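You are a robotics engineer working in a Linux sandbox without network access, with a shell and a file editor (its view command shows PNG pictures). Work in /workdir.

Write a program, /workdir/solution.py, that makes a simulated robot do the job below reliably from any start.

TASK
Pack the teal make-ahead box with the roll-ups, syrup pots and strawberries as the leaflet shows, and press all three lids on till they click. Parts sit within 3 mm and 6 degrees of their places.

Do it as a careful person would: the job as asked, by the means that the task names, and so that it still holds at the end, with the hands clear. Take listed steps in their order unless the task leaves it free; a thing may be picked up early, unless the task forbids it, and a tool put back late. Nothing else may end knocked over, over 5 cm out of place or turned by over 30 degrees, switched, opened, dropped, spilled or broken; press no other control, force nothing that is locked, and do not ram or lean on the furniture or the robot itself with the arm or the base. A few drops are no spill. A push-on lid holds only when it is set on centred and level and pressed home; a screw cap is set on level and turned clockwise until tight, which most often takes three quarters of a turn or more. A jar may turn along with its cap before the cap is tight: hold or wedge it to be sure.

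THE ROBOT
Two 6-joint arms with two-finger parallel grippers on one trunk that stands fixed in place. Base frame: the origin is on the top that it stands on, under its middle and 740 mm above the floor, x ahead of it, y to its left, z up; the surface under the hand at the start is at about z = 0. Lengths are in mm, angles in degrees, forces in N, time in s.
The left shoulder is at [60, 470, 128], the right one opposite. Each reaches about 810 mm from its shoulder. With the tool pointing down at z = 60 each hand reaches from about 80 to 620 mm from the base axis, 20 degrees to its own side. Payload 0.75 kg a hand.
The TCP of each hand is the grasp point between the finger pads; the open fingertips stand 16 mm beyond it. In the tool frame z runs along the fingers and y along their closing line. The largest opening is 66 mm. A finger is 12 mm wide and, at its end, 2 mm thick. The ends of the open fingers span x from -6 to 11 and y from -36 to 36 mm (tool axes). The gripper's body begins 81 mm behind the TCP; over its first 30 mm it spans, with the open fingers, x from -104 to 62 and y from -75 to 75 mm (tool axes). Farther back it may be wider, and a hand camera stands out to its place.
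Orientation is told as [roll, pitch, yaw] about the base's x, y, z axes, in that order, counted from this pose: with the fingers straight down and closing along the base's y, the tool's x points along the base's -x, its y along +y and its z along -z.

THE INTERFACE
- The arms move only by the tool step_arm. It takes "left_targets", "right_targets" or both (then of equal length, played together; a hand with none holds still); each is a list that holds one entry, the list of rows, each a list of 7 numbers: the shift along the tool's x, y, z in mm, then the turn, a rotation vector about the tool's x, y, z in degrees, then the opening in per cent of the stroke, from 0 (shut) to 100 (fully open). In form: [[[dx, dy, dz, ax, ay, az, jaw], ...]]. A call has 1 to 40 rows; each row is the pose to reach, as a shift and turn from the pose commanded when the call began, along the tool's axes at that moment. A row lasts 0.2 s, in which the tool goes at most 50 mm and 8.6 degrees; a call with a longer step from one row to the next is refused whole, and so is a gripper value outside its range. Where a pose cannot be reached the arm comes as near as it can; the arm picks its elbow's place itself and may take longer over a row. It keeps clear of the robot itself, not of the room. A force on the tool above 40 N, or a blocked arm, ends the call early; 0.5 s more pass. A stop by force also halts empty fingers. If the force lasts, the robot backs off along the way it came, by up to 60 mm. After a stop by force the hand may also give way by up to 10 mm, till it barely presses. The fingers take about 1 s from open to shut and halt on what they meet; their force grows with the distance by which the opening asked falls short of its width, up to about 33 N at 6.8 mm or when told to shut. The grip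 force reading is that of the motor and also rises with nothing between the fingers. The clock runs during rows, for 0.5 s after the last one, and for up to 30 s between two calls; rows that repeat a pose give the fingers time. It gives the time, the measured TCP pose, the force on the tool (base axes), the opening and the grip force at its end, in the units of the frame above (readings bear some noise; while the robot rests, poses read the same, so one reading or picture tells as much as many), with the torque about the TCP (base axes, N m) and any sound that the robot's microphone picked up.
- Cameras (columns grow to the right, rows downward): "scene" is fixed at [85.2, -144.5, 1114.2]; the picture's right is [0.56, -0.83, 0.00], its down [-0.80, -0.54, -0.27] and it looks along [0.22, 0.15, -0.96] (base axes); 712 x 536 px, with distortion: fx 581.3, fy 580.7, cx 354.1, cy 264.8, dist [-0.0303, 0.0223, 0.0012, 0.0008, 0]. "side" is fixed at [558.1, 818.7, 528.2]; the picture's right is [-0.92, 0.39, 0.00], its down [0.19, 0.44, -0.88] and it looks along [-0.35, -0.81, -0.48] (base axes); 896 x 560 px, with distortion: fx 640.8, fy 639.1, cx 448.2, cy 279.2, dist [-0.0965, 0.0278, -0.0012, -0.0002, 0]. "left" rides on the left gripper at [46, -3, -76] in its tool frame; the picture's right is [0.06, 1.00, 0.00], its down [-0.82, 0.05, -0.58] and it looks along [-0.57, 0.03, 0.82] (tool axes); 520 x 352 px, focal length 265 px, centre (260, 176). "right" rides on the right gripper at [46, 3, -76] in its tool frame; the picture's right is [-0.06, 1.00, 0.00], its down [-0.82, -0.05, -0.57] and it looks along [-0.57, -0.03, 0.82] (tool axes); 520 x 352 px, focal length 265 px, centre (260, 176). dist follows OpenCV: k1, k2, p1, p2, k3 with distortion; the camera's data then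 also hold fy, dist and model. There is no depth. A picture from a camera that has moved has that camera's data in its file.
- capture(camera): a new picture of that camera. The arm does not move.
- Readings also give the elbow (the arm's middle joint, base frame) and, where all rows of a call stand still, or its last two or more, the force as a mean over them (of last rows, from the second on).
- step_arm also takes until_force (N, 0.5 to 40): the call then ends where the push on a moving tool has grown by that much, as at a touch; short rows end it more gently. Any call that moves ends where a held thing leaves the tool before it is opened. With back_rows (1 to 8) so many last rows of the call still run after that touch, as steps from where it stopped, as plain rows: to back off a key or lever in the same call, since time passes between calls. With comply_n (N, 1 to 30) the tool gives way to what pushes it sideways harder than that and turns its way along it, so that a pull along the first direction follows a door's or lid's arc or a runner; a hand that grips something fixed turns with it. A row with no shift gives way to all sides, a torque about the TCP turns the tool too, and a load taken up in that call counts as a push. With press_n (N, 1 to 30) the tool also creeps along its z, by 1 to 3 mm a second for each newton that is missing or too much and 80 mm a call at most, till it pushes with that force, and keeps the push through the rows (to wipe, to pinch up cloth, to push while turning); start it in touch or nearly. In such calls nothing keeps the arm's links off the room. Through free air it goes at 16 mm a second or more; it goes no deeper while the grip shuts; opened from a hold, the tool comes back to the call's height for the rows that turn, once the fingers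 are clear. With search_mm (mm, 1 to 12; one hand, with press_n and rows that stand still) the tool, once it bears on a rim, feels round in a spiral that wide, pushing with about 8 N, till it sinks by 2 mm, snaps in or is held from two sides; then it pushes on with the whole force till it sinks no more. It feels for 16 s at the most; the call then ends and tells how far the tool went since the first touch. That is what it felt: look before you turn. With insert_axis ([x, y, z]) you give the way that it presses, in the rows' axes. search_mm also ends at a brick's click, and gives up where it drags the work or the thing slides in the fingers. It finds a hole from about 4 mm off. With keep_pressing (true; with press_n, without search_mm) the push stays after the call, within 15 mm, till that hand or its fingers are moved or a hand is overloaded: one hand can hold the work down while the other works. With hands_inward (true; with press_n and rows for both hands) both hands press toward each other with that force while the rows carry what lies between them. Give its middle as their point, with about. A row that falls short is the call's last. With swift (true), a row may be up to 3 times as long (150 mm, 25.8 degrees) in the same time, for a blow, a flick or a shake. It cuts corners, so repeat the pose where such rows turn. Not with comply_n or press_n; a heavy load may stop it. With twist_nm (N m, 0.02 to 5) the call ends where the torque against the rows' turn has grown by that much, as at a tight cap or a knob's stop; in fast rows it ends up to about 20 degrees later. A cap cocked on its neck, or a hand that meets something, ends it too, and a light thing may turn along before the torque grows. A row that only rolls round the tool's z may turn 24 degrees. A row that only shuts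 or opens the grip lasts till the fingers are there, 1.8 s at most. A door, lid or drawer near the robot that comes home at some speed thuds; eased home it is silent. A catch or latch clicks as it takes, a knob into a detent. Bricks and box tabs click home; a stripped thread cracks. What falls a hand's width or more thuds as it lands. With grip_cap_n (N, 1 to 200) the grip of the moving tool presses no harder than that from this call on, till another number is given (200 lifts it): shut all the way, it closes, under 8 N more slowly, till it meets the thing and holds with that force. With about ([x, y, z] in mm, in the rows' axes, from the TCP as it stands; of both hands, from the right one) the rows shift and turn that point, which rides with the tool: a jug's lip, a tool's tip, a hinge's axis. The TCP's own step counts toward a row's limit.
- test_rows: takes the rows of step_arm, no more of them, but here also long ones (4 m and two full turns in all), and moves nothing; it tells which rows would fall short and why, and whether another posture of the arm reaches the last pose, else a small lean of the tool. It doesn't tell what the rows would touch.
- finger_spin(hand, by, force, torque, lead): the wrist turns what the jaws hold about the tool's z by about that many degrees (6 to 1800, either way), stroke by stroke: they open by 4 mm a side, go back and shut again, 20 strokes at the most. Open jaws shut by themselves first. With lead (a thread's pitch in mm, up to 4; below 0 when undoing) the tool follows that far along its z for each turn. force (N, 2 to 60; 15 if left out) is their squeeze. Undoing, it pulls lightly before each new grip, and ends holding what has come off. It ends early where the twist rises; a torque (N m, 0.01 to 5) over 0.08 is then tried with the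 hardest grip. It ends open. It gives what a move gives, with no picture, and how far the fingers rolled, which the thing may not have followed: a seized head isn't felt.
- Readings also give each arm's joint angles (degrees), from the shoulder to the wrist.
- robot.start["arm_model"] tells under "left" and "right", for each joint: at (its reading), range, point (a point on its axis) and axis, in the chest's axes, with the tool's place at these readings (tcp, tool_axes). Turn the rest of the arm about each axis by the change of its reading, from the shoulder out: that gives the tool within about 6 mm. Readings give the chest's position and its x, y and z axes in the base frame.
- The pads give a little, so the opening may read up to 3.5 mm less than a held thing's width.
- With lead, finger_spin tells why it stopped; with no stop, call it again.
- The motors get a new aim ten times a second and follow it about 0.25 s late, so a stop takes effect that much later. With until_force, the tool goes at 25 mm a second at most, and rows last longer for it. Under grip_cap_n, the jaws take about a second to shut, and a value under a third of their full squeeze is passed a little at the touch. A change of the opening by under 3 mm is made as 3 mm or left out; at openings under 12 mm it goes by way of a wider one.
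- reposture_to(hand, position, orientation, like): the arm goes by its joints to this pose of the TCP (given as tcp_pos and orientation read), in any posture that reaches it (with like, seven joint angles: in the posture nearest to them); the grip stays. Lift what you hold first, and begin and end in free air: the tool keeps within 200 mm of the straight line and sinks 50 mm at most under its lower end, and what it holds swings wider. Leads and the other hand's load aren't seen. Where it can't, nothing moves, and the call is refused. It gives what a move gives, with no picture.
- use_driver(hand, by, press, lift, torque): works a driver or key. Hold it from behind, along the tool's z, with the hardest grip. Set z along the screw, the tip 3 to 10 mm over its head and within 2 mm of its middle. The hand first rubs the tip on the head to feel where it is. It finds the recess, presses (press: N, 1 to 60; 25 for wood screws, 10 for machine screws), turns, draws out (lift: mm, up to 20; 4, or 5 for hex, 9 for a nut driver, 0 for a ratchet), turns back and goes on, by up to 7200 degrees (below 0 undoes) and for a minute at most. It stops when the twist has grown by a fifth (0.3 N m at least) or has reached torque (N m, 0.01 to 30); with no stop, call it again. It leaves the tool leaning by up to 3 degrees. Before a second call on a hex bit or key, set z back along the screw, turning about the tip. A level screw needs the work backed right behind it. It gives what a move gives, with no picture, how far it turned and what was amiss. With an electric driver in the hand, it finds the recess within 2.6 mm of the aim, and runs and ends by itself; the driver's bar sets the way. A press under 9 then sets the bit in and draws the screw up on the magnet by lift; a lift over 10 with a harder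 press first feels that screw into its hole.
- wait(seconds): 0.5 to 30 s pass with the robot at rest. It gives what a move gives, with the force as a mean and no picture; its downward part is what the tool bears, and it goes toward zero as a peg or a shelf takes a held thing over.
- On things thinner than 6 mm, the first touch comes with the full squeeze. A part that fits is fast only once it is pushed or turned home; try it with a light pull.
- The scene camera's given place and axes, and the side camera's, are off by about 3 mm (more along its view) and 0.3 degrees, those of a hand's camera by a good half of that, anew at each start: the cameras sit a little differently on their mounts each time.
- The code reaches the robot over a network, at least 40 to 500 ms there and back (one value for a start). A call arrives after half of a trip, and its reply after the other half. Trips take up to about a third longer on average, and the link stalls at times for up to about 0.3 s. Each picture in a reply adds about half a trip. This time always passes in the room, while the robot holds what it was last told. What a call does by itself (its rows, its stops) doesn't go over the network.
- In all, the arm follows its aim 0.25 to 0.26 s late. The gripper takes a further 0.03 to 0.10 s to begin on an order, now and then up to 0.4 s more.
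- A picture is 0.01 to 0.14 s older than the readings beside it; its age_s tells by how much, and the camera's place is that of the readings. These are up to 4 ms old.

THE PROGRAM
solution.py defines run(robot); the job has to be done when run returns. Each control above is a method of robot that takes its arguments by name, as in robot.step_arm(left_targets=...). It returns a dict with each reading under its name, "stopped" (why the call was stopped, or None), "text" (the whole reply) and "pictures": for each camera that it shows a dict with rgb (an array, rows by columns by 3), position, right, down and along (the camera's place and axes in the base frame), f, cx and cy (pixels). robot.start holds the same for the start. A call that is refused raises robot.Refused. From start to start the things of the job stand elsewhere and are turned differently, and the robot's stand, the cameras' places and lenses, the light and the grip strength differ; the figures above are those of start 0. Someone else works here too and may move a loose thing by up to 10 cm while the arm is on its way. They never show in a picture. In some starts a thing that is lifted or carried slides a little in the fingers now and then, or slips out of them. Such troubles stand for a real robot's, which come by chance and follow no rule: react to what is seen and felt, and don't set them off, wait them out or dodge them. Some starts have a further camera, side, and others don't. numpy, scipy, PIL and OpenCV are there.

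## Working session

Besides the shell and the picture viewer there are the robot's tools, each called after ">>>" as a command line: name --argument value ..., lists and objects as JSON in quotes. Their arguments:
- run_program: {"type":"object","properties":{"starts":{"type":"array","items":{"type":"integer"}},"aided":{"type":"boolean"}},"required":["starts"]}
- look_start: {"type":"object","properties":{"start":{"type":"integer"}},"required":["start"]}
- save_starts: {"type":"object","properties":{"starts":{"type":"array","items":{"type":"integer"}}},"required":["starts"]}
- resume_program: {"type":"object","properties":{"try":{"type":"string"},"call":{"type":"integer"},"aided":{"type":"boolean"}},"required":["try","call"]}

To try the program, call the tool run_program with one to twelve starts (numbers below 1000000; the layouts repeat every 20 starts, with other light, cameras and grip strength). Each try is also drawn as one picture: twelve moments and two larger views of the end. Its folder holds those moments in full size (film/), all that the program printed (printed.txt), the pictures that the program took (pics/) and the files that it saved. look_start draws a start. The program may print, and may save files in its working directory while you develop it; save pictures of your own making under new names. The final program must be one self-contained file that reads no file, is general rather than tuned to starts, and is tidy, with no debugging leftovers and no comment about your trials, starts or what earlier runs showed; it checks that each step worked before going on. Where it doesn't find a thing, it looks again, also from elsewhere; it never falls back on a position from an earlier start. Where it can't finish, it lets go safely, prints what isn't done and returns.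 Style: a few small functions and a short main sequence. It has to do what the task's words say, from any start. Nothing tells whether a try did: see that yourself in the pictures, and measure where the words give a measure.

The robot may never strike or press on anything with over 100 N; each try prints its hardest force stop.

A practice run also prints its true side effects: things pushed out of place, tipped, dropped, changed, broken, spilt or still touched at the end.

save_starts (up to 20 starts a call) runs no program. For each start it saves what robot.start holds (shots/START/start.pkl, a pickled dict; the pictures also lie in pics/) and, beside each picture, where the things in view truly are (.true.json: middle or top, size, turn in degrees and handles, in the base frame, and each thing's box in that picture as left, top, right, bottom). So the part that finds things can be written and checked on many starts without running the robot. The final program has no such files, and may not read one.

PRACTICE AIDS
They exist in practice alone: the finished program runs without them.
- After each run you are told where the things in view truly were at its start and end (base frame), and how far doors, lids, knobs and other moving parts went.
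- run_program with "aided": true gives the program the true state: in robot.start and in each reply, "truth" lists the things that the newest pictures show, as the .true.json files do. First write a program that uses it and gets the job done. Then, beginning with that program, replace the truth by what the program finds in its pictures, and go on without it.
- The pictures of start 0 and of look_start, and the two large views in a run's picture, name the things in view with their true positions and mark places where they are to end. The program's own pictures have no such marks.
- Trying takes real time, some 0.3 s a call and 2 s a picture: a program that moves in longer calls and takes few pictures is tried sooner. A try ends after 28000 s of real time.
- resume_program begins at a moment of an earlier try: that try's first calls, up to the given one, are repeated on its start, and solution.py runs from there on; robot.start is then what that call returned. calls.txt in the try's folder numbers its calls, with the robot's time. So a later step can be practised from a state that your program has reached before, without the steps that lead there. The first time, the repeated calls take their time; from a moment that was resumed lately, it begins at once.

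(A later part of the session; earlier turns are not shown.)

```bash
cd /workdir; cat dev/src/g_job.py
```

```text
# ---------------------------------------------------------------- finding

STATIONS = [(x, y, 10) for x, n in ((120, 2), (260, 3), (400, 3)) for y in 150 * np.arange(-n, n + 1)]
VIEWS = [(40, 42, 290), (0, 55, 350), (-36, 55, 350), (-40, 42, 290)]     # swerve, slant and distance


def visit(room, arm, target, *view):
    """Points a hand's camera at a target as well as it can, the other hand being out of the way."""
    other, tool = room.other(arm), arm.overview(target, *view)
    if apart(other.pose, tool) < 280:
        other.park()
    arm.jaw = STROKE
    if arm.strain(tool) < 1.3:
        with suppress(Setback):
            arm.travel(tool)


def spot(room, thing, target, swerve=0):
    """Looks for a thing round a point, with the free hand that gets there best."""
    arm = min(room.free_arms(), key=lambda arm: arm.strain(arm.overview(target)))
    visit(room, arm, target, swerve)
    return room.look(arm.side, thing)[thing]


def whereabouts(room, thing):
    """Points at which to seek a lost thing: its last place, those that the scene camera hints at, the whole table."""
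    last = (*thing.place()[:2, 3], 10)
    if thing.place()[2, 3] > -50:
        yield last
    for arm in room.arms.values():
        arm.park()
    hints = [sighting.place for sighting in room.sightings(room.capture("scene"), thing)[:3]]
    thing.hunches = thing.hunches[:1] + hints
    yield from (hint[:3, 3] for hint in hints)
    yield from sorted(STATIONS, key=lambda station: norm(np.subtract(station, last)))


def find(room, thing):
    """Seeks a thing if it is lost; a find counts once a second look, centred on it, bears it out."""
    for arm in room.arms.values():
        load = room.load(arm)
        if load and not thing.known and not room.look(room.other(arm).side, thing)[thing] and load.kind is LID:
            put_back(room, arm)
    targets = whereabouts(room, thing)
    while not thing.known:
        target = next(targets, None)
        if target is None:
            raise Stuck(f"the {thing.kind.name} is nowhere to be seen")
        if spot(room, thing, target):
            thing.hunches = [thing.place()]
            thing.lose()
            spot(room, thing, thing.place()[:3, 3], 40)


def calibrate(room, arm):
    """Looks at the box from several sides, till each of them agrees with the others."""
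    agreed = 0
    for view in VIEWS * 3:
        find(room, room.box)
        visit(room, arm, carried(room.box.place(), (0, 0, 30)), *view)
        agreed = agreed + 1 if room.calibrate_arm(arm) else 1
        if agreed == len(VIEWS):
            return


def survey(room):
    """Finds the things from above, calibrates the arms, and has each find borne out from near by."""
    for arm in room.arms.values():
        arm.park()
        room.calibrate_mount(arm.side)
    room.look("scene", *room.things)
    for arm in room.arms.values():
        calibrate(room, arm)
        visit(room, arm, room.box.place()[:3, 3] + np.multiply(SHOULDERS[arm.side], (0, 0.65, 0)))
        room.look(arm.side)
        arm.park()
    for thing in room.things:
        if thing.kind is not TRAY:
            if thing.rough and not spot(room, thing, thing.place()[:3, 3]):
                thing.lose()
            find(room, thing)


# ---------------------------------------------------------------- planning

CARRY = 80                # how high the underside of a carried thing is


@dataclass(eq=False)
class Seat:
    """Where a part belongs, on the part in the seat base or else on the table."""

    kind: Kind
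    base: object
    pose: np.ndarray
    meet: float           # from this far above it, the part may touch something
    drop: float = -1      # this far above it, the part is let go
    play: float = 3       # how far it may lie off sideways
    stress: tuple = (1, 1)  # how much a miss along x and along y counts
    snaps: bool = False
    thing: Thing = None
    lead: tuple = (0, 0)  # how far it is aimed off, against the misses so far
    tries: int = 0
    done: bool = False

    def place(self):
        """Its pose in the room; where a loose base lies off its own place, it meets that halfway."""
        if not self.base:
            return self.pose
        base = upright(self.base.thing.place(), 0)
        off = (self.base.place() - base)[:2, 3] if self.base.drop > 0 else np.zeros(2)
        return level(*off / 2) @ base @ self.pose

    def bases(self):
        return [*self.base.bases(), self.base.thing] if self.base else []

    def jostle(self):
        """Allows for what it stands on having been nudged."""
        for base in self.bases():
            base.loosen(base.kind.doubt(0.8, 0, 0))

    def tool(self, turn, height=0):
        """The pose of the tool that holds the part here."""
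        return self.place() @ level(*self.lead, height, turn) @ inv(self.thing.pose)

    def offset(self):
        """How far the part is off: sideways, upward at its highest end, and in angle."""
        kind, T = self.kind, inv(self.place()) @ self.thing.place()
        cosine = max(min(level(yaw=turn)[:3, k] @ T[:3, k] for k in kind.axes) for turn in kind.turns)
        ends = kind.shape.bounds[-1, :2] * (1, 2 in kind.axes)
        angle = np.degrees(np.arccos(min(cosine, 1)))
        return np.array([norm(T[:2, 3] * self.stress), T[2, 3] + abs(T[2, :2]) @ ends, angle])

    def aim_off(self):
        """Makes up for a small miss the next time."""
        miss = (inv(self.place()) @ self.thing.place())[:2, 3] * np.minimum(self.stress, 1) ** 2
        if norm(miss) < 4:
            self.lead = np.clip(self.lead - 0.6 * miss, -2, 2)

    def filled(self, margin=0):
        return (self.offset() < np.add((self.play, 3.5, 4.5), np.multiply((0.2, 0, 0.3), self.tries)) + margin).all()

    def nearly_filled(self):
        return self.drop > 0 and (self.offset() < (15, 4, 35)).all()

    def upset(self):
        """Whether the empty box has been moved well away, or a part that lies loose in its seat has been nudged."""
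        if not self.base:
            return self.done and not self.thing.bears() and not self.filled(15)
        return self.done and self.drop > 0 and not self.filled(0.5)


def free_spot(room):
    """The place for the box, clear of other things, where both hands reach it best."""
    slab = Shape([BOX.shape.bounds], 8)
    spots = [level(x, y, 0, -90) for x, y in product(range(175, 330, 5), range(-65, 130, 5))]
    spots.sort(key=lambda spot: apart(spot, level(195, 5)))
    return next((spot for spot in spots if room.clearance(slab, spot, room.box) > 12), upright(room.box.place(), 0))


def elbow_room(room, thing, tool, jaw):
    """How near the hand comes to the neighbours of a thing."""
    return room.clearance(hand_shape(round(jaw)), tool, thing)


def jaw_for(room, thing, tool):
    """The widest opening round a thing that its neighbours allow."""
    jaws = np.minimum(thing.kind.width + np.array([16, 12, 9, 6, 4]), STROKE)
    gaps = np.array([elbow_room(room, thing, tool, jaw) for jaw in jaws])
    return jaws[np.argmax(gaps >= min(2, gaps.max() - 0.3))]


def awkwardness(room, arm, thing, tool):
    strain = max(arm.strain(tool), arm.strain(raised(tool, CARRY)))
    if strain > 1.3:
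        return 10 * strain
    gaps = np.array([elbow_room(room, thing, tool, thing.kind.width + more) for more in (-2, 7)])
    return strain ** 4 + (np.maximum(5 - gaps, 0) ** 2).sum() / 60


def swerve_cost(arm, A, B):
    """A small cost for how far the wrist rolls between two tool poses."""
    return abs(joint_angles(arm.side, A)[5] - joint_angles(arm.side, B)[5]) / 1500


def plan(room, seat):
    """The arm and the grip that suit both where the part is and where it goes."""
    thing, options = seat.thing, []
    for arm, grip in product(room.free_arms(), seat.kind.grips()):
        grips = [level(yaw=turn) @ grip for turn in seat.kind.turns]
        ends = [(awkwardness(room, arm, thing, seat.place() @ grip), seat.place() @ grip) for grip in grips]
        ends = sorted(ends, key=lambda end: end[0])[:4]
        for grip in grips:
            tool = upright(thing.place()) @ grip
            cost = awkwardness(room, arm, thing, tool) + min(c + swerve_cost(arm, tool, end) for c, end in ends)
            cost += apart(tool, arm.pose) / 2000 + swerve_cost(arm, arm.pose, tool) / 2
            cost += 0.3 * sum(norm(twist(inv(tool) @ failed)) < 20 for failed in thing.tried)
            cost += 0.2 * norm(grip[:2, 2])
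            options.append((cost, arm, grip))
    return min(options, key=lambda option: option[0])[1:]


# ---------------------------------------------------------------- handling

def backed(tool, height):
    """The tool drawn back along its axis till its tips are at least this high."""
    return tool @ pose((0, 0, max(0, height - carried(tool, PAD)[2]) / tool[2, 2]))


def watch(room, arm, seat, busy=None):
    """Posts a hand where it sees a seat from the side; parks it if it holds something or would be in the way."""
    post = arm.viewpoint((*seat.place()[:2, 3], 50), -110 * np.sign(SHOULDERS[arm.side][1]), 55, 350)
    if room.load(arm) or busy is not None and apart(post, busy) < 150:
        arm.park()
    elif norm(arm.miss(post)) > 25:
        arm.jaw = STROKE
        arm.travel(post)


def inspect(room, arm, seat, verdict=None):
    """Measures a part at its seat with the hand over it and with the other one.

    Tells whether the part is seen, plainly missing (False) or neither, counting in an earlier verdict.
    """
    part, bases = seat.thing, seat.bases()
    near = room.look(arm.side, *bases, part)
    far = room.look(room.other(arm).side, *bases, *[part] * (part.held() or not near.get(part)))
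    if part.held():
        room.measure(room.shots[arm.side], part)
        if part.pose[2, 2] > -0.82:
            put_back(room, arm)
            raise Setback(f"the {part.kind.name} has tipped in the fingers")
    hidden = part.kind is LID and room.box.covers(part.place())
    insist(room.box, hidden or either(near.get(room.box), far.get(room.box)) is not False)
    return either(verdict, near.get(part), far.get(part))


def either(*verdicts):
    return max((verdict for verdict in verdicts if verdict is not None), default=None)


def insist(thing, there):
    if not there:
        thing.lose()
        raise Setback(f"the {thing.kind.name} is not where it was")


def approach(room, arm, seat, grip):
    """Brings the open hand over a part and measures it, from high and from low."""
    thing = seat.thing
    thing.tried.append(upright(thing.place()) @ grip)
    hover = backed(thing.tried[-1], thing.span_z()[1] + 85)
    watch(room, room.other(arm), seat, hover)
    arm.jaw = STROKE
    arm.travel(min(hover @ pose((35, 0, 0)), hover, key=lambda tool: max(arm.strain(tool), 0.9)))
    verdict = room.look(arm.side, *thing.ancestors(), thing)[thing]
    insist(thing, verdict or thing.parent)
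    arm.move(backed(upright(thing.place()) @ grip, max(CARRY, thing.span_z()[1] + 18)))
    if thing.parent:
        insist(thing, inspect(room, arm, seat, verdict) is not False)
    else:
        insist(thing, room.look(arm.side, thing)[thing])


def grasp(room, arm, thing, grip):
    """Closes the hand on the thing below it."""
    kind, tool = thing.kind, upright(thing.place()) @ grip
    arm.set_jaw(jaw_for(room, thing, tool))
    arm.move(backed(tool, thing.span_z()[1] + 5), pace=8, until_force=15)
    insist(thing, room.look(arm.side, thing)[thing] is not False)
    tool = upright(thing.place()) @ grip
    arm.move(tool, pace=5, touch=True, until_force=15)
    if norm(arm.miss(tool)) > 4.5:
        raise Setback(f"the fingers do not get round the {kind.name}")
    arm.set_jaw(0, grip_cap_n=kind.squeeze)
    if not kind.fills(arm.opening):
        raise Setback(f"the fingers have missed the {kind.name}")
    thing.origin = upright(thing.place())
    thing.hold(arm, grip)


def pick_up(room, arm, thing, grip):
    grasp(room, arm, thing, grip)
    arm.move(raised(arm.pose, 25), pace=6, touch=True)
    room.look(arm.side, thing)


def wiggle(arm, goal, radius):
    """Circles the tips round a goal, by the wrist alone."""
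    angles = np.arange(1, 13) * np.pi / 5
    sizes = np.degrees(radius / 240) * np.r_[0.5, np.ones(9), 0.5, 0]
    turns = sizes[:, None] * np.c_[np.sin(angles), np.cos(angles), 2 * np.sin(1.5 * angles)]
    arm.move(*[goal @ pose((0, 0, -WRIST)) @ pose(turn=turn) @ pose((0, 0, WRIST)) for turn in turns], touch=True)


def carry(room, arm, seat):
    """Brings the part in a hand just over its seat; gives the turn in which it will go in."""
    thing = seat.thing
    turn = min(seat.kind.turns, key=lambda turn: awkwardness(room, arm, thing, seat.tool(turn))
               + swerve_cost(arm, arm.pose, seat.tool(turn)))
    top = CARRY - seat.pose[2, 3] - seat.kind.bottom
    arm.move(raised(arm.pose, max(0, CARRY - thing.span_z()[0])), pace=10, touch=True)
    aside = [220 * np.sign(SHOULDERS[arm.side][1])] * (seat.kind is LID)    # the lid will hide the box
    for y in [*aside, 0]:
        arm.move(level(y=y) @ seat.tool(turn, top), pace=15)
        watch(room, room.other(arm), seat)
        inspect(room, arm, seat)
    thing.hunches = [seat.place() @ level(yaw=turn)]
    for height in (seat.meet + 14, seat.meet + 4):
        arm.move(seat.tool(turn, min(height, top)), pace=6)
    inspect(room, arm, seat)
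    if not thing.kind.fills(arm.opening):
        raise Setback(f"the {thing.kind.name} has left the fingers")
    return turn


def lower(room, arm, seat, turn, height):
    """Takes the part in a hand down to a height over its seat, wiggling it if it catches."""
    for radius in (0, 1, 1.8, 2.6, 3.4):
        goal = seat.tool(turn, height)
        if radius:
            wiggle(arm, goal, radius)
        else:
            arm.move(goal, pace=3, touch=True)
        arm.steer(goal)
        if height > seat.meet:
            return
        if radius or height > seat.meet - 6.5 or height == seat.drop > 0:
            seat.jostle()
            inspect(room, arm, seat)
        if not seat.base or seat.offset()[1] < max(height, 1.5) + 1.5 + 1.5 * seat.tries:
            return
    raise Setback(f"the {seat.kind.name} does not go in")


def insert(room, arm, seat):
    """Takes the part in a hand to its seat and lowers it in, in steps too short to push hard."""
    turn = carry(room, arm, seat)
    for height in [seat.meet + 2, *np.arange(seat.meet - 5.5, seat.drop + 1, -7), seat.drop]:
        lower(room, arm, seat, turn, height)
        if seat.drop < 0 and height < seat.meet and seat.offset()[0] > seat.play + 0.5 + 0.5 * seat.tries:
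            raise Setback(f"the {seat.kind.name} goes in beside its slot")
    if seat.drop > 0:
        arm.settle(seat.tool(turn, seat.drop))


def let_go(room, arm, thing, z, base=None):
    """Opens the fingers round a thing, which settles at about the height z, and draws them back."""
    arm.set_jaw(jaw_for(room, thing, arm.pose))
    doubt = BOX.doubt(3, 0.3, 0.15) if thing is room.box else thing.kind.doubt(1.2, 0.8, 0.8)
    thing.rest(upright(thing.place(), z), doubt, base)
    arm.move(backed(arm.pose, max(CARRY, thing.span_z()[1] + 18)), pace=8, touch=True)


def shift(room, arm, seat, grip):
    """Moves a part that lies loose in its seat to its place, the fingers no deeper than when they let it go."""
    grasp(room, arm, seat.thing, raised(grip, seat.drop))
    turn = min(seat.kind.turns, key=lambda turn: abs(wrap(heading(seat.tool(turn)) - heading(arm.pose))))
    arm.move(seat.tool(turn, 1.5), pace=2, touch=True)
    inspect(room, arm, seat)
    arm.settle(seat.tool(turn, 1.5))


def put_back(room, arm):
    """Sets what a hand holds down where it was taken from."""
    thing = room.load(arm)
    height = arm.pose[2, 3] + CARRY - thing.span_z()[0]
    arm.travel(thing.origin @ inv(thing.pose), height, pace=10, touch=True)
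    let_go(room, arm, thing, thing.origin[2, 3])


def press(room, arm, seat):
    """Presses on the middle of a lid with the shut fingers, harder and harder till it clicks."""
    lid = seat.thing
    tools = [level(*carried(lid.place(), (0, 0, lid.kind.top)), yaw) @ DOWN @ pose(-np.array(PAD)) for yaw in ROUND]
    tool = min(tools, key=lambda tool: max(arm.strain(tool), 0.7) + swerve_cost(arm, arm.pose, tool)
               - elbow_room(room, lid, tool, 8) / 50)
    arm.jaw = 8
    arm.move(backed(tool, lid.span_z()[1] + 40))
    arm.move(raised(tool, 4), pace=6)
    arm.move(raised(tool, -3), pace=3, touch=True)
    for force in (20, 26, 30):
        if not arm.clicked:
            arm.send([arm.aim] * 25, press_n=force)
    arm.draw_back(80)
    seat.jostle()


def recover(room):
    """After a setback: notes what has left the fingers, and draws low hands back."""
    for arm in room.arms.values():
        thing = room.load(arm)
        if thing:
            arm.set_jaw(0)
            if not thing.kind.fills(arm.opening):
                thing.lose()
        if carried(arm.pose, PAD)[2] < CARRY + 30:
            if arm.jaw == 0 and not room.load(arm):
                arm.set_jaw(arm.opening + 9)
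            arm.draw_back(70)


def attempt(room, seat):
    """Takes the next step toward filling a seat."""
    thing = seat.thing
    find(room, thing)
    arm = thing.parent
    if not thing.held():
        arm, grip = plan(room, seat)
        approach(room, arm, seat, grip)
        if seat.filled():
            if seat.snaps and not room.clicked():
                press(room, arm, seat)
            seat.done = not seat.snaps or room.clicked()
            if seat.done:
                return
            arm, grip = plan(room, seat)
            approach(room, arm, seat, grip)
    seat.tries = min(seat.tries + 1, 4)
    if seat.nearly_filled() and not thing.held():
        seat.aim_off()
        shift(room, arm, seat, grip)
    else:
        if not thing.held():
            pick_up(room, arm, thing, grip)
        insert(room, arm, seat)
    let_go(room, arm, thing, seat.pose[2, 3], seat.base and seat.base.thing)
    seat.jostle()


def fill(room, seat, taken):
    """Gets a part that isn't taken into a seat, trying again after setbacks."""
    spare = [thing for thing in room.things if thing.kind is seat.kind and thing not in taken]
    seat.thing = seat.thing or min(spare, key=lambda thing: (not thing.known, apart(thing.place(), seat.place())))
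    seat.done = False
    for arm in room.arms.values():
        arm.clicked = False
    for _ in range(10):
        try:
            find(room, room.box)
            if seat.base and seat.base.upset():
                fill(room, seat.base, taken)
            attempt(room, seat)
        except Setback as trouble:
            print("Setback:", trouble)
            recover(room)
        if seat.done:
            seat.thing.tried, seat.lead = [], (0, 0)
            return
    raise Stuck(f"the {seat.kind.name} could not be put in place")


# ---------------------------------------------------------------- the job

def leaflet():
    """The seats in the leaflet's order."""
    box = Seat(BOX, None, level(), 10, play=15)
    rack = Seat(RACK, box, level(-54, 0, 4.3), 51.7, drop=1.5, play=1.2, stress=(0.7, 1.1))
    pots = [Seat(POT, box, level(83.2, y, 4.4), 6.6) for y in (47, -47)]
    return [box, Seat(LONG, box, level(8.7, 0, 4, 90), 38.5, play=2),
            Seat(SHORT, box, level(61.1, 0, 4), 38.5, play=2), rack,
            *[Seat(ROLL, rack, level(0, y, 20.5), 9, drop=3, play=1.8, stress=(1, 0.3))
              for y in (64.15, -64.15, 26.1, -26.1)],
            *pots, *[Seat(CAP, pot, level(z=30.8), 6.2, snaps=True) for pot in pots],
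            *[Seat(BERRY, box, level(36.8, y, 4, 90), 9, drop=3, play=2) for y in (47, -47)],
            Seat(LID, box, level(z=49), 7, play=6, snaps=True)]


def finish(room):
    """Sets down whatever is still held, and parks the hands."""
    for arm in room.arms.values():
        try:
            if room.load(arm):
                put_back(room, arm)
            arm.park()
        except Setback as trouble:
            print("Setback:", trouble)


def run(robot):
    room, seats = Room(robot), leaflet()
    try:
        survey(room)
        seats[0].pose = free_spot(room)
        for seat in seats:
            for due in [*filter(Seat.upset, seats), seat]:
                fill(room, due, [other.thing for other in seats])
    except (Setback, Stuck) as trouble:
        print("Stopped:", trouble)
    finish(room)
    undone = [seat.kind.name for seat in seats if not seat.done]
    print("Not done: " + ", ".join(undone) if undone else "The box is packed and its three lids have clicked.")
```

```bash
cd /workdir; cat dev/src/e_arm.py dev/src/d_belief.py
```

```text
# ---------------------------------------------------------------- the arms

SHOULDERS = {"left": (60, 470, 128), "right": (60, -470, 128)}
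JOINTS = [((0, 0, 0), 2), ((0, 0, 0), 1), ((59.55, 0, 300), 1),
          ((0, 0, 200), 2), ((0, 0, 100), 1), ((0, 0, 104.8), 2)]
MASSES = [(0.8, (0, 0, 0)), (0.8, (20, 0, 210)), (0.32, (0, 0, 105)),
          (0.41, (0, 0, 50)), (0.12, (0, 0, 45)), (0.8, (10, 0, 0))]
SAG = np.array([0, 0.14, 0.13, 0.4, 0.4, 0])    # degrees for each N m
WRIST = 199.8             # from the wrist's middle to the TCP
REACH = 604               # from the shoulder to the wrist's middle
STROKE = 66
ARM_DOUBT = variances(1.5, 1.5, 1.5, 3, 2, 2.5, 0.05, 0.08, 0.2, 2, 1.5, 1.8)


class Setback(Exception):
    """A step went wrong and may be tried again."""


class Stuck(Exception):
    """The job cannot go on."""


def joint_frames(side, angles):
    """The frames of the six joints, and last that of the tool."""
    frames = [pose(SHOULDERS[side])]
    for angle, (offset, axis) in zip(angles, JOINTS):
        frames.append(frames[-1] @ pose(offset, np.eye(3)[axis] * angle))
    return frames[1:] + [frames[-1] @ pose((0, 0, 95))]


def wrist_of(side, tool):
    return tool[:3, 3] - WRIST * tool[:3, 2] - SHOULDERS[side]


def joint_angles(side, tool):
    wrist = wrist_of(side, tool)
    upper, fore, crank = np.hypot(59.55, 300), 300, np.arctan2(59.55, 300)
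    bend = np.arccos(np.clip((wrist @ wrist - upper ** 2 - fore ** 2) / (2 * upper * fore), -1, 1))
    waist = np.arctan2(wrist[1], wrist[0])
    shoulder = (np.arctan2(norm(wrist[:2]), wrist[2]) - crank
                - np.arctan2(fore * np.sin(bend), upper + fore * np.cos(bend)))
    forearm = Rotation.from_euler("ZY", [waist, shoulder + bend + crank]).as_matrix()
    hand = Rotation.from_matrix(forearm.T @ tool[:3, :3]).as_euler("ZYZ")
    return np.degrees([waist, shoulder, bend + crank, *hand])


def gravity_torques(frames):
    centres = np.array([carried(frame, centre) for frame, (_, centre) in zip(frames, MASSES)])
    weights = np.outer([mass for mass, _ in MASSES], (0, 0, -9.81e-3))
    return np.array([frames[j][:3, axis] @ np.cross(centres[j:] - frames[j][:3, 3], weights[j:]).sum(0)
                     for j, (_, axis) in enumerate(JOINTS)])


class Arm(Link):
    """An arm whose link is its tool's true pose.

    Its errors are six joint offsets, three joints' sag under gravity and its base's shift.
    It commands each joint ahead of its goal by what friction will hold back.
    """

    def __init__(self, robot, side, belief):
        self.robot, self.side = robot, side
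        self.errors = np.r_[np.zeros(6), -0.06, -0.08, -0.2, np.zeros(3)]
        super().__init__(belief, None, ARM_DOUBT)
        self.read(robot.start)
        self.mount = inv(self.read_pose) @ View(robot.start["pictures"][side]).told_pose
        self.aim, self.jaw, self.clicked = self.read_pose, STROKE, False
        self.way = np.zeros(6)                      # how each joint turned last, from -1 to 1
        self.friction = np.array([0.1, 0.25, 0.42, 0.16, 0.22, 0.18])
        self.lag_doubt = np.array([variances(1, s) for s in (0.04, 0.25, 0.15, 0.05, 0.06, 0.05)])

    def read(self, reply):
        turn = Rotation.from_euler("xyz", reply[self.side + "_orientation"], degrees=True)
        self.opening = reply[self.side + "_opening"]
        self.take_reading(pose(reply[self.side + "_tcp_pos"], turn.as_rotvec(degrees=True)) @ DOWN)

    def take_reading(self, tool):
        self.read_pose, self.angles = tool, joint_angles(self.side, tool)
        self.torques = gravity_torques(joint_frames(self.side, self.angles))
        self.correct(0)

    def bias(self, torques):
        return self.errors[:6] + np.r_[0, self.errors[6:9], 0, 0] * torques

    def correct(self, step):
        self.errors = self.errors + step
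        self.frames = joint_frames(self.side, self.angles + self.bias(self.torques))
        self.pose = pose(self.errors[9:]) @ self.frames[-1]

    def own_slopes(self):
        back = inv(self.frames[-1])
        turns = np.array([adjoint(back @ frame)[:, 3 + axis]
                          for frame, (_, axis) in zip(self.frames, JOINTS)]).T
        return np.c_[turns, (turns * self.torques)[:, 1:4], adjoint(back)[:, :3]]

    def readings_for(self, tool):
        """The joint readings at which the tool truly has this pose, and the torques there."""
        angles = joint_angles(self.side, pose(-self.errors[9:]) @ tool)
        torques = gravity_torques(joint_frames(self.side, angles))
        return angles - self.bias(torques), torques

    def strain(self, tool):
        """Grows as a pose comes nearer to the arm's limits, the trunk or a side wall; 1 is too near."""
        angles = self.readings_for(tool)[0]
        frames, shoulder = joint_frames(self.side, angles), SHOULDERS[self.side]
        knuckles = carried(frames[-1], block((-28, 28), (-58, 58), [-50]))
        limits = [(norm(wrist_of(self.side, tool)) - 400) / 200,
                  (170 - norm((knuckles - shoulder)[:, :2], axis=1).min()) / 66,
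                  (105 - norm(carried(tool, HAND_SKIN)[:, :2], axis=1).min()) / 50,
                  (abs(carried(frames[1], (0, 0, 300))[1]) - abs(shoulder[1])) / 110,
                  (angles[4] - 60) / 62, abs(angles[3]) / 150, abs(angles[5]) / 168]
        return norm(np.maximum(limits, 0), 12)

    def within_reach(self, tool):
        wrist = wrist_of(self.side, tool)
        return pose(wrist * min(0, REACH / norm(wrist) - 1)) @ tool

    def lead(self, torques):
        return self.way * (self.friction + [0, 0.07 * abs(torques[1]), 0, 0, 0, 0]) - SAG * torques

    def learn_lag(self, travel):
        """After a free move: corrects the friction and what the robot is taken to aim at."""
        aimed = joint_angles(self.side, self.aim)
        for j, miss in enumerate(aimed - self.angles - self.lead(self.torques)):
            doubt, slopes = self.lag_doubt[j], np.array([1, self.way[j]])
            doubt[0, 0] += 0.12 ** 2 + (0.12 * min(travel / 200, 1)) ** 2 + 25 * (abs(miss) > 1.2)
            gain = doubt @ slopes / (slopes @ doubt @ slopes + 0.2 ** 2)
            doubt -= np.outer(gain, slopes @ doubt)
            aimed[j] -= gain[0] * miss
            self.friction[j] += gain[1] * miss
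        self.aim = joint_frames(self.side, aimed)[-1]

    def route(self, goals, pace):
        """Tool poses through the goals, with the wrist swinging round the shoulder and rolling the way it can."""
        here, poses = self.pose, []
        for goal in goals:
            spin = wrap(heading(goal) - heading(here))
            a, b = joint_angles(self.side, here), joint_angles(self.side, goal)
            spin += 360 * np.round(((b[0] - b[5]) - (a[0] - a[5]) - spin) / 360)
            lean = twist(inv(level(yaw=spin) @ here) @ goal)[3:]
            shift = goal[:3, 3] - here[:3, 3]
            first, last = (complex(*wrist_of(self.side, T)[:2]) for T in (here, goal))
            n = int(max(norm(shift) / pace, (abs(spin) + norm(lean)) / 6)) + 1
            for part in np.arange(1, n + 1) / n:
                between = level(yaw=spin * part) @ here @ pose(turn=lean * part)
                between[2, 3] = here[2, 3] + shift[2] * part
                wrist = first * (last / first) ** part
                between[:2, 3] += (wrist.real, wrist.imag) - wrist_of(self.side, between)[:2]
                poses.append(between)
            here = goal
        return poses

    def send(self, aims, **options):
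        """Commands these poses one after the other, in as many calls as it takes."""
        steps, aims = [], [self.within_reach(aim) for aim in aims]
        for last, aim in zip([self.aim] + aims, aims):
            step = twist(inv(last) @ aim)
            n = int(max(norm(step[:3]) / 48, norm(step[3:]) / 8.3)) + 1
            steps += [nudged(last, step * k / n) for k in range(1, n + 1)]
        for k in range(0, len(steps), 40):
            rows = [[*twist(inv(self.aim) @ aim).tolist(), 100 * self.jaw / STROKE] for aim in steps[k:k + 40]]
            try:
                reply = self.robot.step_arm(**{self.side + "_targets": [rows]}, **options)
            except self.robot.Refused as reason:
                raise Setback(reason) from reason
            self.read(reply)
            self.clicked |= any(word in str(reply.get("heard")) for word in ("snap", "click"))
            self.aim = self.read_pose if reply["stopped"] else steps[k:k + 40][-1]
            if reply["stopped"]:
                self.lag_doubt[:, 0, 0] += 1
                raise Setback(reply["stopped"])

    def move(self, *goals, pace=30, touch=False, **options):
        """Takes the tool through these true poses; with touch, it may be held up on the way."""
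        start, last, aims = self.pose, self.angles, []
        for tool in self.route(goals, pace):
            angles, torques = self.readings_for(tool)
            self.way, last = np.clip(self.way + (angles - last) / 0.1, -1, 1), angles
            aims.append(joint_frames(self.side, angles + self.lead(torques))[-1])
        self.send(aims + aims[-1:], **options)
        travel = norm(twist(inv(start) @ self.pose) * (1, 1, 1, 2, 2, 2))
        self.loosen(variances(*[0.02] * 6, 0, 0, 0, 0.1, 0.1, 0.1) * travel / 100)
        if not touch:
            self.learn_lag(travel)

    def miss(self, goal):
        return self.pose[:3, 3] - goal[:3, 3]

    def steer(self, goal):
        """After a move in touch: makes up for a sideways miss in the moves to come."""
        self.aim = pose(0.7 * np.clip(self.miss(goal), -4, 4) * (1, 1, 0)) @ self.aim

    def settle(self, goal):
        """Creeps through free air to within a millimetre of a pose."""
        for _ in range(3):
            if norm(self.miss(goal) * (1, 1, 0.5)) > 1:
                self.move(goal, pace=3)

    def travel(self, goal, height=100, **options):
        """Goes to a pose, crossing the table no lower than this height."""
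        z = max(height, min(self.pose[2, 3], goal[2, 3]))
        self.move(*[raised(T, z - T[2, 3]) for T in (self.pose, goal) if T[2, 3] < z - 3], goal, **options)
        if norm(self.miss(goal)) > 6:
            self.move(goal, **options)
        if norm(self.miss(goal)) > 10:
            raise Setback(f"the {self.side} hand falls short")

    def draw_back(self, distance):
        """Backs out of a contact along the tool's axis, and finds out what the robot then aims at."""
        self.send([self.aim @ pose((0, 0, -distance * part / 6)) for part in (1, 2, 3, 4, 5, 6, 6)])
        self.way[1:3] = -1
        self.learn_lag(300)

    def set_jaw(self, jaw, **options):
        self.jaw = float(np.clip(jaw, 0, STROKE))
        self.send([self.aim] * 2, **options)

    def viewpoint(self, target, yaw, slant, distance):
        """The tool pose whose camera looks at a point along the heading yaw, slant off the plumb line."""
        camera = level(*target, yaw) @ pose(turn=(0, -slant, 0)) @ pose((0, 0, distance))
        return camera @ pose(turn=(0, 23, 0)) @ DOWN @ pose(-self.mount[:3, 3])

    def overview(self, target, swerve=0, slant=30, distance=320):
        """An easy viewpoint on a point, about this far round from the line from the shoulder, and off side walls."""
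        x, y, _ = np.subtract(target, SHOULDERS[self.side])
        yaws = np.degrees(np.arctan2(y, x)) + swerve + np.array([0, -30, 30, -70, 70, -110, 110])
        return min((self.viewpoint(target, yaw, slant, distance) for yaw in yaws),
                   key=lambda tool: max(self.strain(tool), 0.8) + (abs(carried(tool, HAND_SKIN)[:, 1]).max() > 575))

    def park(self):
        out = np.sign(SHOULDERS[self.side][1])
        self.travel(level(250, 490 * out, 250, -50 * out) @ DOWN)


# ---------------------------------------------------------------- what is where

class Belief:
    """A Kalman filter over the poses of cameras and things and the errors of the arms."""

    def __init__(self):
        self.links, self.doubt = [], np.zeros((0, 0))

    def add(self, link, doubt):
        self.links.append(link)
        self.doubt = block_diag(self.doubt, doubt)
        return slice(len(self.doubt) - len(doubt), len(self.doubt))

    def between(self, camera, thing):
        """The thing's pose in the camera, its slopes in the filter's state, and its covariance."""
        place = thing.place()
        J = thing.slopes(place) - camera.slopes(place)
        T = inv(camera.place()) @ place
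        shake = adjoint(inv(T)) @ variances(0.2, 0.2, 0.3, 0.05, 0.05, 0.05) @ adjoint(inv(T)).T
        misfit = variances(*[norm(T[:3, 3]) / 1200] * 3, 0.1, 0.1, 0.1)
        misfit[:3, :3] += np.outer(inv(T)[:3, 3], inv(T)[:3, 3]) * thing.vague ** 2
        return T, J, J @ self.doubt @ J.T + shake + misfit

    def update(self, camera, thing, fit):
        so_far = np.zeros(len(self.doubt))
        for _ in range(3):
            T, J, spread = self.between(camera, thing)
            gain = self.doubt @ J.T @ inv(np.eye(6) + fit.information @ spread)
            total = gain @ (fit.information @ (twist(inv(T) @ fit.pose) + J @ so_far) + fit.pull)
            for link in self.links:
                link.correct((total - so_far)[link.span])
            so_far = total
        self.doubt -= gain @ fit.information @ J @ self.doubt
        self.doubt = (self.doubt + self.doubt.T) / 2


class Link:
    """A frame with an uncertain pose, fixed in the room or riding on a parent link."""

    def __init__(self, belief, T, doubt, parent=None, vague=0):
        self.belief, self.pose, self.parent, self.vague = belief, T, parent, vague
        self.span = belief.add(self, doubt)

    def place(self):
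        return self.parent.place() @ self.pose if self.parent else self.pose

    def ancestors(self):
        return [self.parent, *self.parent.ancestors()] if self.parent else []

    def own_slopes(self):
        return np.eye(6)

    def slopes(self, frame):
        """How a frame that rides on this link moves with the filter's state."""
        J = self.parent.slopes(frame) if self.parent else np.zeros((6, len(self.belief.doubt)))
        J[:, self.span] = adjoint(inv(frame) @ self.place()) @ self.own_slopes()
        return J

    def correct(self, step):
        self.pose = nudged(self.pose, step)

    def loosen(self, doubt):
        self.belief.doubt[self.span, self.span] += doubt

    def restart(self, T, doubt, parent=None):
        self.pose, self.parent = T, parent
        self.belief.doubt[self.span] = self.belief.doubt[:, self.span] = 0
        self.loosen(doubt)
```

```bash
cd /workdir; cat dev/src/a_geometry.py dev/src/c_parts.py
```

```text
"""Packs the make-ahead box as its leaflet shows and presses the three lids on.

The scene camera finds the things; the hand cameras measure them by matching
outlines of known shapes. The same pictures calibrate the arms, whose motor
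readings are some degrees off. Lengths are in mm, angles in degrees.
"""
from collections import namedtuple
from contextlib import suppress
from dataclasses import dataclass
from functools import lru_cache
from itertools import islice, product

import cv2
import numpy as np
from numpy.linalg import inv, norm
from scipy import ndimage
from scipy.linalg import block_diag
from scipy.spatial import ConvexHull
from scipy.spatial.transform import Rotation


# ---------------------------------------------------------------- geometry

def pose(place=(0, 0, 0), turn=(0, 0, 0)):
    """A 4 x 4 pose from a place and a rotation vector."""
    T = np.eye(4)
    T[:3, :3] = cv2.Rodrigues(np.radians(np.asarray(turn, float)))[0]
    T[:3, 3] = place
    return T


def level(x=0, y=0, z=0, yaw=0):
    return pose((x, y, z), (0, 0, yaw))


def twist(T):
    """The place and the rotation vector of a pose, as six numbers."""
    return np.r_[T[:3, 3], Rotation.from_matrix(T[:3, :3]).as_rotvec(degrees=True)]


def nudged(T, step):
    return T @ pose(step[:3], step[3:])


DOWN = pose(turn=(0, 180, 0))


def raised(T, height):
    return level(z=height) @ T


def adjoint(T):
    """Turns small steps of the frame T into steps of the frame that T is told in."""
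    R = T[:3, :3]
    return np.block([[R, np.radians(np.cross(T[:3, 3], R, axisb=0, axisc=0))], [0 * R, R]])


def heading(T):
    return np.degrees(np.arctan2(T[1, 0], T[0, 0]))


def upright(T, z=None):
    """The level pose with the same place and heading, or else at this height."""
    return level(T[0, 3], T[1, 3], T[2, 3] if z is None else z, heading(T))


def apart(A, B):
    """The distance between two poses, seen from above."""
    return norm(A[:2, 3] - B[:2, 3])


def wrap(angle, period=360):
    return (angle + period / 2) % period - period / 2


def carried(T, points):
    return np.asarray(points, float) @ T[:3, :3].T + T[:3, 3]


def variances(*spreads):
    return np.diag(np.square(np.array(spreads, float)))


def block(xs, ys, zs):
    return np.array([(x, y, z) for x in xs for y in ys for z in zs], float)


def lathe(profile, sides=32):
    """The corners of a round solid from its (radius, height) profile."""
    a = np.arange(sides) * 2 * np.pi / sides
    return np.vstack([np.c_[r * np.cos(a), r * np.sin(a), np.full(sides, z)] for r, z in profile])


def rounded(x, y, radius, profile, steps=3):
    """Copies of an (outset, height) profile round a rectangle with round corners."""
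    out, z = np.array(profile, float).T
    loop = []
    for k, (sx, sy) in enumerate([(1, 1), (-1, 1), (-1, -1), (1, -1)]):
        for a in (k + np.linspace(0, 1, steps + 1)) * np.pi / 2:
            loop.append(np.c_[sx * (x - radius) + (radius + out) * np.cos(a),
                              sy * (y - radius) + (radius + out) * np.sin(a), z])
    return loop


def wall(loop):
    """The convex pieces between neighbouring profiles of a closed loop."""
    return [np.r_[a, b] for a, b in zip(loop, loop[1:] + loop[:1]) if norm(a - b) > 1e-6]


class Shape:
    """A union of convex solids, with sample points along its edges."""

    def __init__(self, solids, spacing=3.0):
        hulls = [ConvexHull(points) for points in solids]
        self.corners = [h.points[h.vertices] for h in hulls]
        self.planes = [np.unique(h.equations.round(5), axis=0) for h in hulls]
        every = np.vstack(self.corners)
        self.bounds = block(*zip(every.min(0), every.max(0)))
        samples = []
        for k, hull in enumerate(hulls):
            rows = self._edge_samples(hull, spacing)
            for planes in self.planes[:k] + self.planes[k + 1:]:
                rows = rows[(rows[:, :3] @ planes[:, :3].T + planes[:, 3]).max(1) > 0.02]
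            samples.append(rows)
        samples = np.vstack(samples)
        self.points, self.along, self.face_a, self.face_b = np.split(samples[:, :12], 4, axis=1)
        self.length, self.broad_a, self.broad_b = samples[:, 12], samples[:, 13] > 20, samples[:, 14] > 20
        self.sharp = (self.face_a * self.face_b).sum(1) < 0.6

    @staticmethod
    def _edge_samples(hull, spacing):
        rows, normals = [], hull.equations[:, :3]
        for i, triangle in enumerate(hull.simplices):
            for corner, j in enumerate(hull.neighbors[i]):
                if j > i and normals[i] @ normals[j] < 0.9999:
                    a, b = hull.points[np.delete(triangle, corner)]
                    size = norm(b - a)
                    n = max(1, round(size / spacing))
                    breadths = norm(np.cross(hull.points[hull.simplices[[i, j]]] - a, b - a), axis=2).max(1) / size
                    rows += [[*(a + (b - a) * (m + 0.5) / n), *(b - a) / size,
                              *normals[i], *normals[j], size / n, *breadths] for m in range(n)]
        return np.array(rows)

    @staticmethod
    def _near(seen, rays, grow):
        """Which rays pass through the rectangle round these points of a camera's frame."""
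        if seen[:, 2].min() < 5:
            return np.full(len(rays), seen[:, 2].max() > 5)
        flat, margin = seen[:, :2] / seen[:, 2:], (2 * abs(grow) + 0.1) / seen[:, 2].min()
        return ((rays[:, :2] > flat.min(0) - margin) & (rays[:, :2] < flat.max(0) + margin)).all(1)

    def depth(self, T, rays, grow=0.0):
        """How deep the rays (x, y, 1) of a camera go before they meet the shape at T."""
        depth, back = np.full(len(rays), np.inf), inv(T)
        if not self._near(carried(T, self.bounds), rays, grow).any():
            return depth
        origin, ways = back[:3, 3], rays @ back[:3, :3].T
        for corners, planes in zip(self.corners, self.planes):
            near = self._near(carried(T, corners), rays, grow)
            if near.any():
                slope = ways[near] @ planes[:, :3].T + 1e-12
                t = -(planes[:, :3] @ origin + planes[:, 3] - grow) / slope
                enter, leave = np.where(slope < 0, t, 0).max(1), np.where(slope > 0, t, np.inf).min(1)
                depth[near] = np.minimum(depth[near], np.where(enter < leave, enter, np.inf))
        return depth

    def gap(self, points):
        """About how far the nearest of these points is from the shape, up to 15; negative inside."""
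        low, high = self.bounds[0] - 15, self.bounds[-1] + 15
        points = points[((points > low) & (points < high)).all(1)]
        return min((points @ planes[:, :3].T + planes[:, 3]).max(1).min(initial=15) for planes in self.planes)


# ---------------------------------------------------------------- the parts
# A part's origin is the middle of its underside, a roll-up's is on its axis.
# The box's x points to its pot end.

SIGNS = (-1, 1)
TRAY_FLOOR = 4.3


def box_solids():
    solids = wall(rounded(114.8, 93, 6.8, [(-3.2, 0), (0, 3.2), (0, 55.2), (-0.8, 56), (-2.2, 56),
                                           (-3, 55.2), (-3, 0.5)]))
    ring = wall(rounded(21.65, 21.65, 21.65, [(0, 1), (0, 10.9), (-2.15, 10.9), (-2.15, 1)], 4))
    for s in SIGNS:
        solids += [block((17, 58), (s * y - 1.43, s * y + 1.43), (1, 13)) for y in (20.55, 73.55)]
        solids += [block((56.6, 59.4), (s * 19.4, s * 74.7), (1, 13.01))]
        solids += [block((9 + k * 2.6, 9 + k * 5.45), (s * 83.3, s * 91), (1, 42.5)) for k in SIGNS]
        solids += [block((106, 113), (s * 2.6, s * 5.45), (1, 42.5))]
        solids += [piece + (83.5, s * 47, 0) for piece in ring]
    return solids + [block((-112.3, 112.3), (-90.5, 90.5), (0.6, 3))]


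def divider_solids(half, ribs):
    plate = np.r_[block((4.7 - half, half - 4.7), (-2, 2), [0]), block((-half, half), (-2, 2), (4.7, 46))]
    return [plate] + [block((s * 2.6, s * 5.5), (-6, 6), (0.2, 38.5)) for s in SIGNS if ribs]


def rack_solids():
    solids = [block((-54, 54), (-86, 86), (0, 3)), block((-29.8, 29.8), (-1.8, 1.8), (1, 40))]
    for s in SIGNS:
        for k in SIGNS:
            solids += [block((s * 50.9, s * 53.9), (k * 12, k * 79), (1, 12))]
            solids += [block((s * 31.2, s * 36.9), (k * y - 1.85, k * y + 1.85), (1, 15))
                       for y in (10.5, 41.65, 48.6, 79.7)]
    return solids


def roll_solids():
    profile = [(10.7, -47.6), (12.8, -44.8), (12.8, 44.8), (10.7, 47.6)]
    return [lathe(profile)[:, [2, 0, 1]]]


def pot_solids():
    collar = rounded(21.4, 21.4, 21.4, [(0, 26.5), (0, 33), (-1.9, 33), (-1.9, 26.5)], 6)
    return [lathe([(18.3, 0), (19.4, 26.6)])] + wall(collar)


def berry_solids():
    profile = [(7.4, -18.5), (11.1, -17.5), (15.1, -12), (16.6, -5), (15.4, 2), (13.2, 9), (9.7, 16),
               (5.6, 22), (1.5, 23.6)]
    lying = level(-0.5, -0.3, 14.2, -9.3) @ pose(turn=(0, 24.2, 0))
    return [carried(lying, lathe(profile, 24)[:, [2, 0, 1]])]


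def handle_solids():
    return [np.vstack(rounded(34.8, 7.8, 2, [(0, 12), (0, 25.3), (-1.7, 27)], 2))]


def tray_solids():
    rim = [(-1, 0), (0, 3), (0, 9.5), (-1, 10.5), (-2.5, 10.5), (-3.5, 9.5), (-4, 0.2)]
    return wall(rounded(160, 155, 14, rim)) + [np.vstack(rounded(158, 153, 12, [(0, 0.1), (0, TRAY_FLOOR)]))]


def both_fingers(finger, opening):
    return [(np.array(finger) + (0, opening / 2, 0)) * (1, s, 1) for s in SIGNS]


PAD = (3, 0, 16)          # the middle of the fingertips, in the tool's frame
FINGER_OUTLINE = [(8.75, 0, 16), (-1.5, 0, 16), (23.2, 36.7, -60), (-29.85, 7.9, -62)]
FINGER = np.r_[block((-1.5, 8.75), (0, 1.5), [16]), block((-18, 18), (1, 18.5), [-24]),
               block((-28, 29), (2.5, 26), [-48]), block((-22, 22), (3, 26), [-78])]
HAND = [block((-22, 22), (-75, 75), (-105, -78.5)), block((-35, 25), (-30, 30), (-240, -100)),
        block((-104, -30), (-32, 32), (-150, -101))]
CAMERA = block((30, 70), (-24, 24), (-100, -62))
HAND_SKIN = Shape(HAND + [CAMERA], 25).points


@lru_cache
def hand_shape(opening):
    return Shape(both_fingers(FINGER, opening) + HAND + [CAMERA], 5)


def contrast(more, less, gain):
    """A tint that tells how much the colour channels 'more' outweigh the channels 'less'."""
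    def tint(colours):
        a, b = colours[..., more].mean(-1), colours[..., less].mean(-1)
        return gain * (a - b) / (a + b + 20)
    return tint


def teal(colours):
    return np.clip(contrast([1, 2], [0], 5)(colours), -0.1, 1)


def white(colours):
    return np.log(colours.min(-1) + 20)


def bright(colours):
    return 2 * white(colours)


def golden(colours):
    red, green, blue = np.moveaxis(colours, -1, 0)
    hue = (green - blue) / (abs(red - blue) + 3) + 0.3 * blue / (red + 5)
    return np.clip(np.minimum(WARM(colours), 7.5 * (hue - 0.45)), -0.3, 2)


def yellow(colours):
    red, green, blue = np.moveaxis(colours, -1, 0)
    return np.clip(4 * np.minimum(2 * green - red - blue, red - blue) / (green + 20), -0.1, 2.5)


def black(colours):
    return np.clip((110 - colours.max(-1)) / 50, 0, 1)


WARM, COOL, RED = contrast([0], [2], 2.5), contrast([2], [0], 4), contrast([0], [1], 2.5)
TEAL_RANGE = ((160, 200), (0.36, 2), (20, 999))
WHITE_RANGE = ((-99, 999), (-1, 0.36), (105, 999))
ROUND, HALVES = range(0, 360, 15), (0, 180)


@dataclass(eq=False)
class Kind:
    """A kind of thing: how it looks, and how it is held."""

    name: str
    count: int
    solids: list
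    tints: list               # functions of colour, one of which falls across its silhouette
    colour: tuple             # bounds of hue, saturation and value
    coloured: int = 1         # so many of the first solids show that colour
    gloss: float = 0          # what a place counts where glare may have washed that colour out
    clear: tuple = ()         # further solids, which are milky and show no sure outline
    turns: tuple = HALVES     # the turns about z that leave it the same
    twins: tuple = (0,)       # the turns at which it looks much alike
    holds: tuple = ()         # x, y, z where the fingers may close on it, and the yaw of their closing line from y
    past: float = 0           # how far the fingertips go past that point
    width: float = 0          # between the fingers
    squeeze: float = 200      # N
    leans: tuple = ((0, 0),)  # how the tool may lean, sideways and backward
    soft: bool = False        # it flattens in the grip
    vague: float = 0          # the share by which its size may seem to differ
    swing: tuple = (0.3, 2.5, 0.3)  # how far it is apt to turn between the fingers, in the tool's axes
    axes: tuple = (0, 2)      # those of its axes whose direction can be seen

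    def __post_init__(self):
        self.shape = Shape(self.solids)
        self.body = Shape([*self.solids, *self.clear]) if self.clear else self.shape
        self.bottom, self.top = self.body.bounds[[0, -1], 2]

    def doubt(self, shift, rise, tilt):
        """A covariance of its pose, with a yaw that moves its ends about as far as the shift."""
        yaw = 0 if self.turns is ROUND else np.degrees(0.8 * shift / abs(self.shape.bounds[:, :2]).max())
        return variances(shift, shift, rise, tilt, tilt, yaw + 0.1)

    def grips(self):
        """The poses in which the tool can hold it, apart from those that its symmetry gives."""
        spins = HALVES if len(self.turns) == 1 else [0]
        return [level(*hold) @ level(yaw=spin) @ pose(turn=(*lean, 0)) @ DOWN
                @ pose((-PAD[0], 0, self.past - PAD[2]))
                for hold, spin, lean in product(self.holds, spins, self.leans)]

    def fills(self, opening):
        """Whether fingers that have shut to this opening hold it."""
        return max(1.5, self.width - 8) < opening < self.width + 3


TRAY = Kind("tray", 2, tray_solids(), [COOL], ((-99, 999), (-1, 0.35), (35, 999)), coloured=16, twins=(0, 90))
BOX = Kind("box", 1, box_solids(), [teal], TEAL_RANGE, coloured=16, turns=(0,), twins=HALVES,
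           holds=[(-113.3, 0, 42, 90), (-14, 91.5, 42), (-14, -91.5, 42)], past=12, width=3, swing=(3, 3, 1))
LID = Kind("box lid", 1, handle_solids(), [teal], TEAL_RANGE,
           clear=[block((-118.5, 118.5), (-96.5, 96.5), (0, 12))],
           holds=[(0, 0, 21)], past=4, width=15.6, leans=[(0, lean) for lean in (0, -14, 14)])
RACK = Kind("rack", 1, rack_solids(), [WARM], ((17, 31), (0.5, 2), (90, 999)),
            holds=[(0, 0, 30)], past=10, width=3.6)
LONG = Kind("long divider", 1, divider_solids(88.5, True), [white], WHITE_RANGE,
            holds=[(0, 0, 32)], past=6, width=12, leans=[(0, lean) for lean in (0, -20, 20)])
SHORT = Kind("short divider", 1, divider_solids(50, False), [white], WHITE_RANGE,
             holds=[(0, 0, 37)], past=10, width=4, leans=[(0, lean) for lean in (0, -20, 20)])
ROLL = Kind("roll-up", 4, roll_solids(), [golden], ((27, 40), (0.56, 2), (40, 999)), axes=(0,),
            holds=[(-12, 0, 0)], past=5, width=25.6, squeeze=4, soft=True, vague=0.015,
            leans=[(lean, 0) for lean in (0, -11, 11, -17, 17)])
CAP = Kind("pot lid", 2, [lathe([(24.1, 0), (24.1, 10.5)])], [yellow], ((39, 62), (0.52, 2), (60, 999)),
           turns=ROUND, axes=(2,), holds=[(0, 0, 6)], past=3.5, width=48, squeeze=8,
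           leans=[(0, lean) for lean in (0, 12, 24)])
BERRY = Kind("strawberry", 2, berry_solids(), [RED], ((-15, 12), (0.5, 2), (30, 999)),
             turns=(0,), twins=range(0, 360, 30), axes=(0,),
             holds=[(0, 0, 11, 90)], past=4.5, width=43, squeeze=5, swing=(1, 0, 1), vague=0.025,
             leans=[(0, lean) for lean in (0, -10, 10)])
POT = Kind("syrup pot", 2, pot_solids(), [contrast([0], [1], 5), bright], ((10, 29), (0.45, 2), (40, 999)),
           turns=ROUND, axes=(2,), gloss=0.15, holds=[(0, 0, 29.5)], past=7, width=42, squeeze=8)
KINDS = [TRAY, BOX, LID, RACK, ROLL, CAP, BERRY, LONG, SHORT, POT]
```

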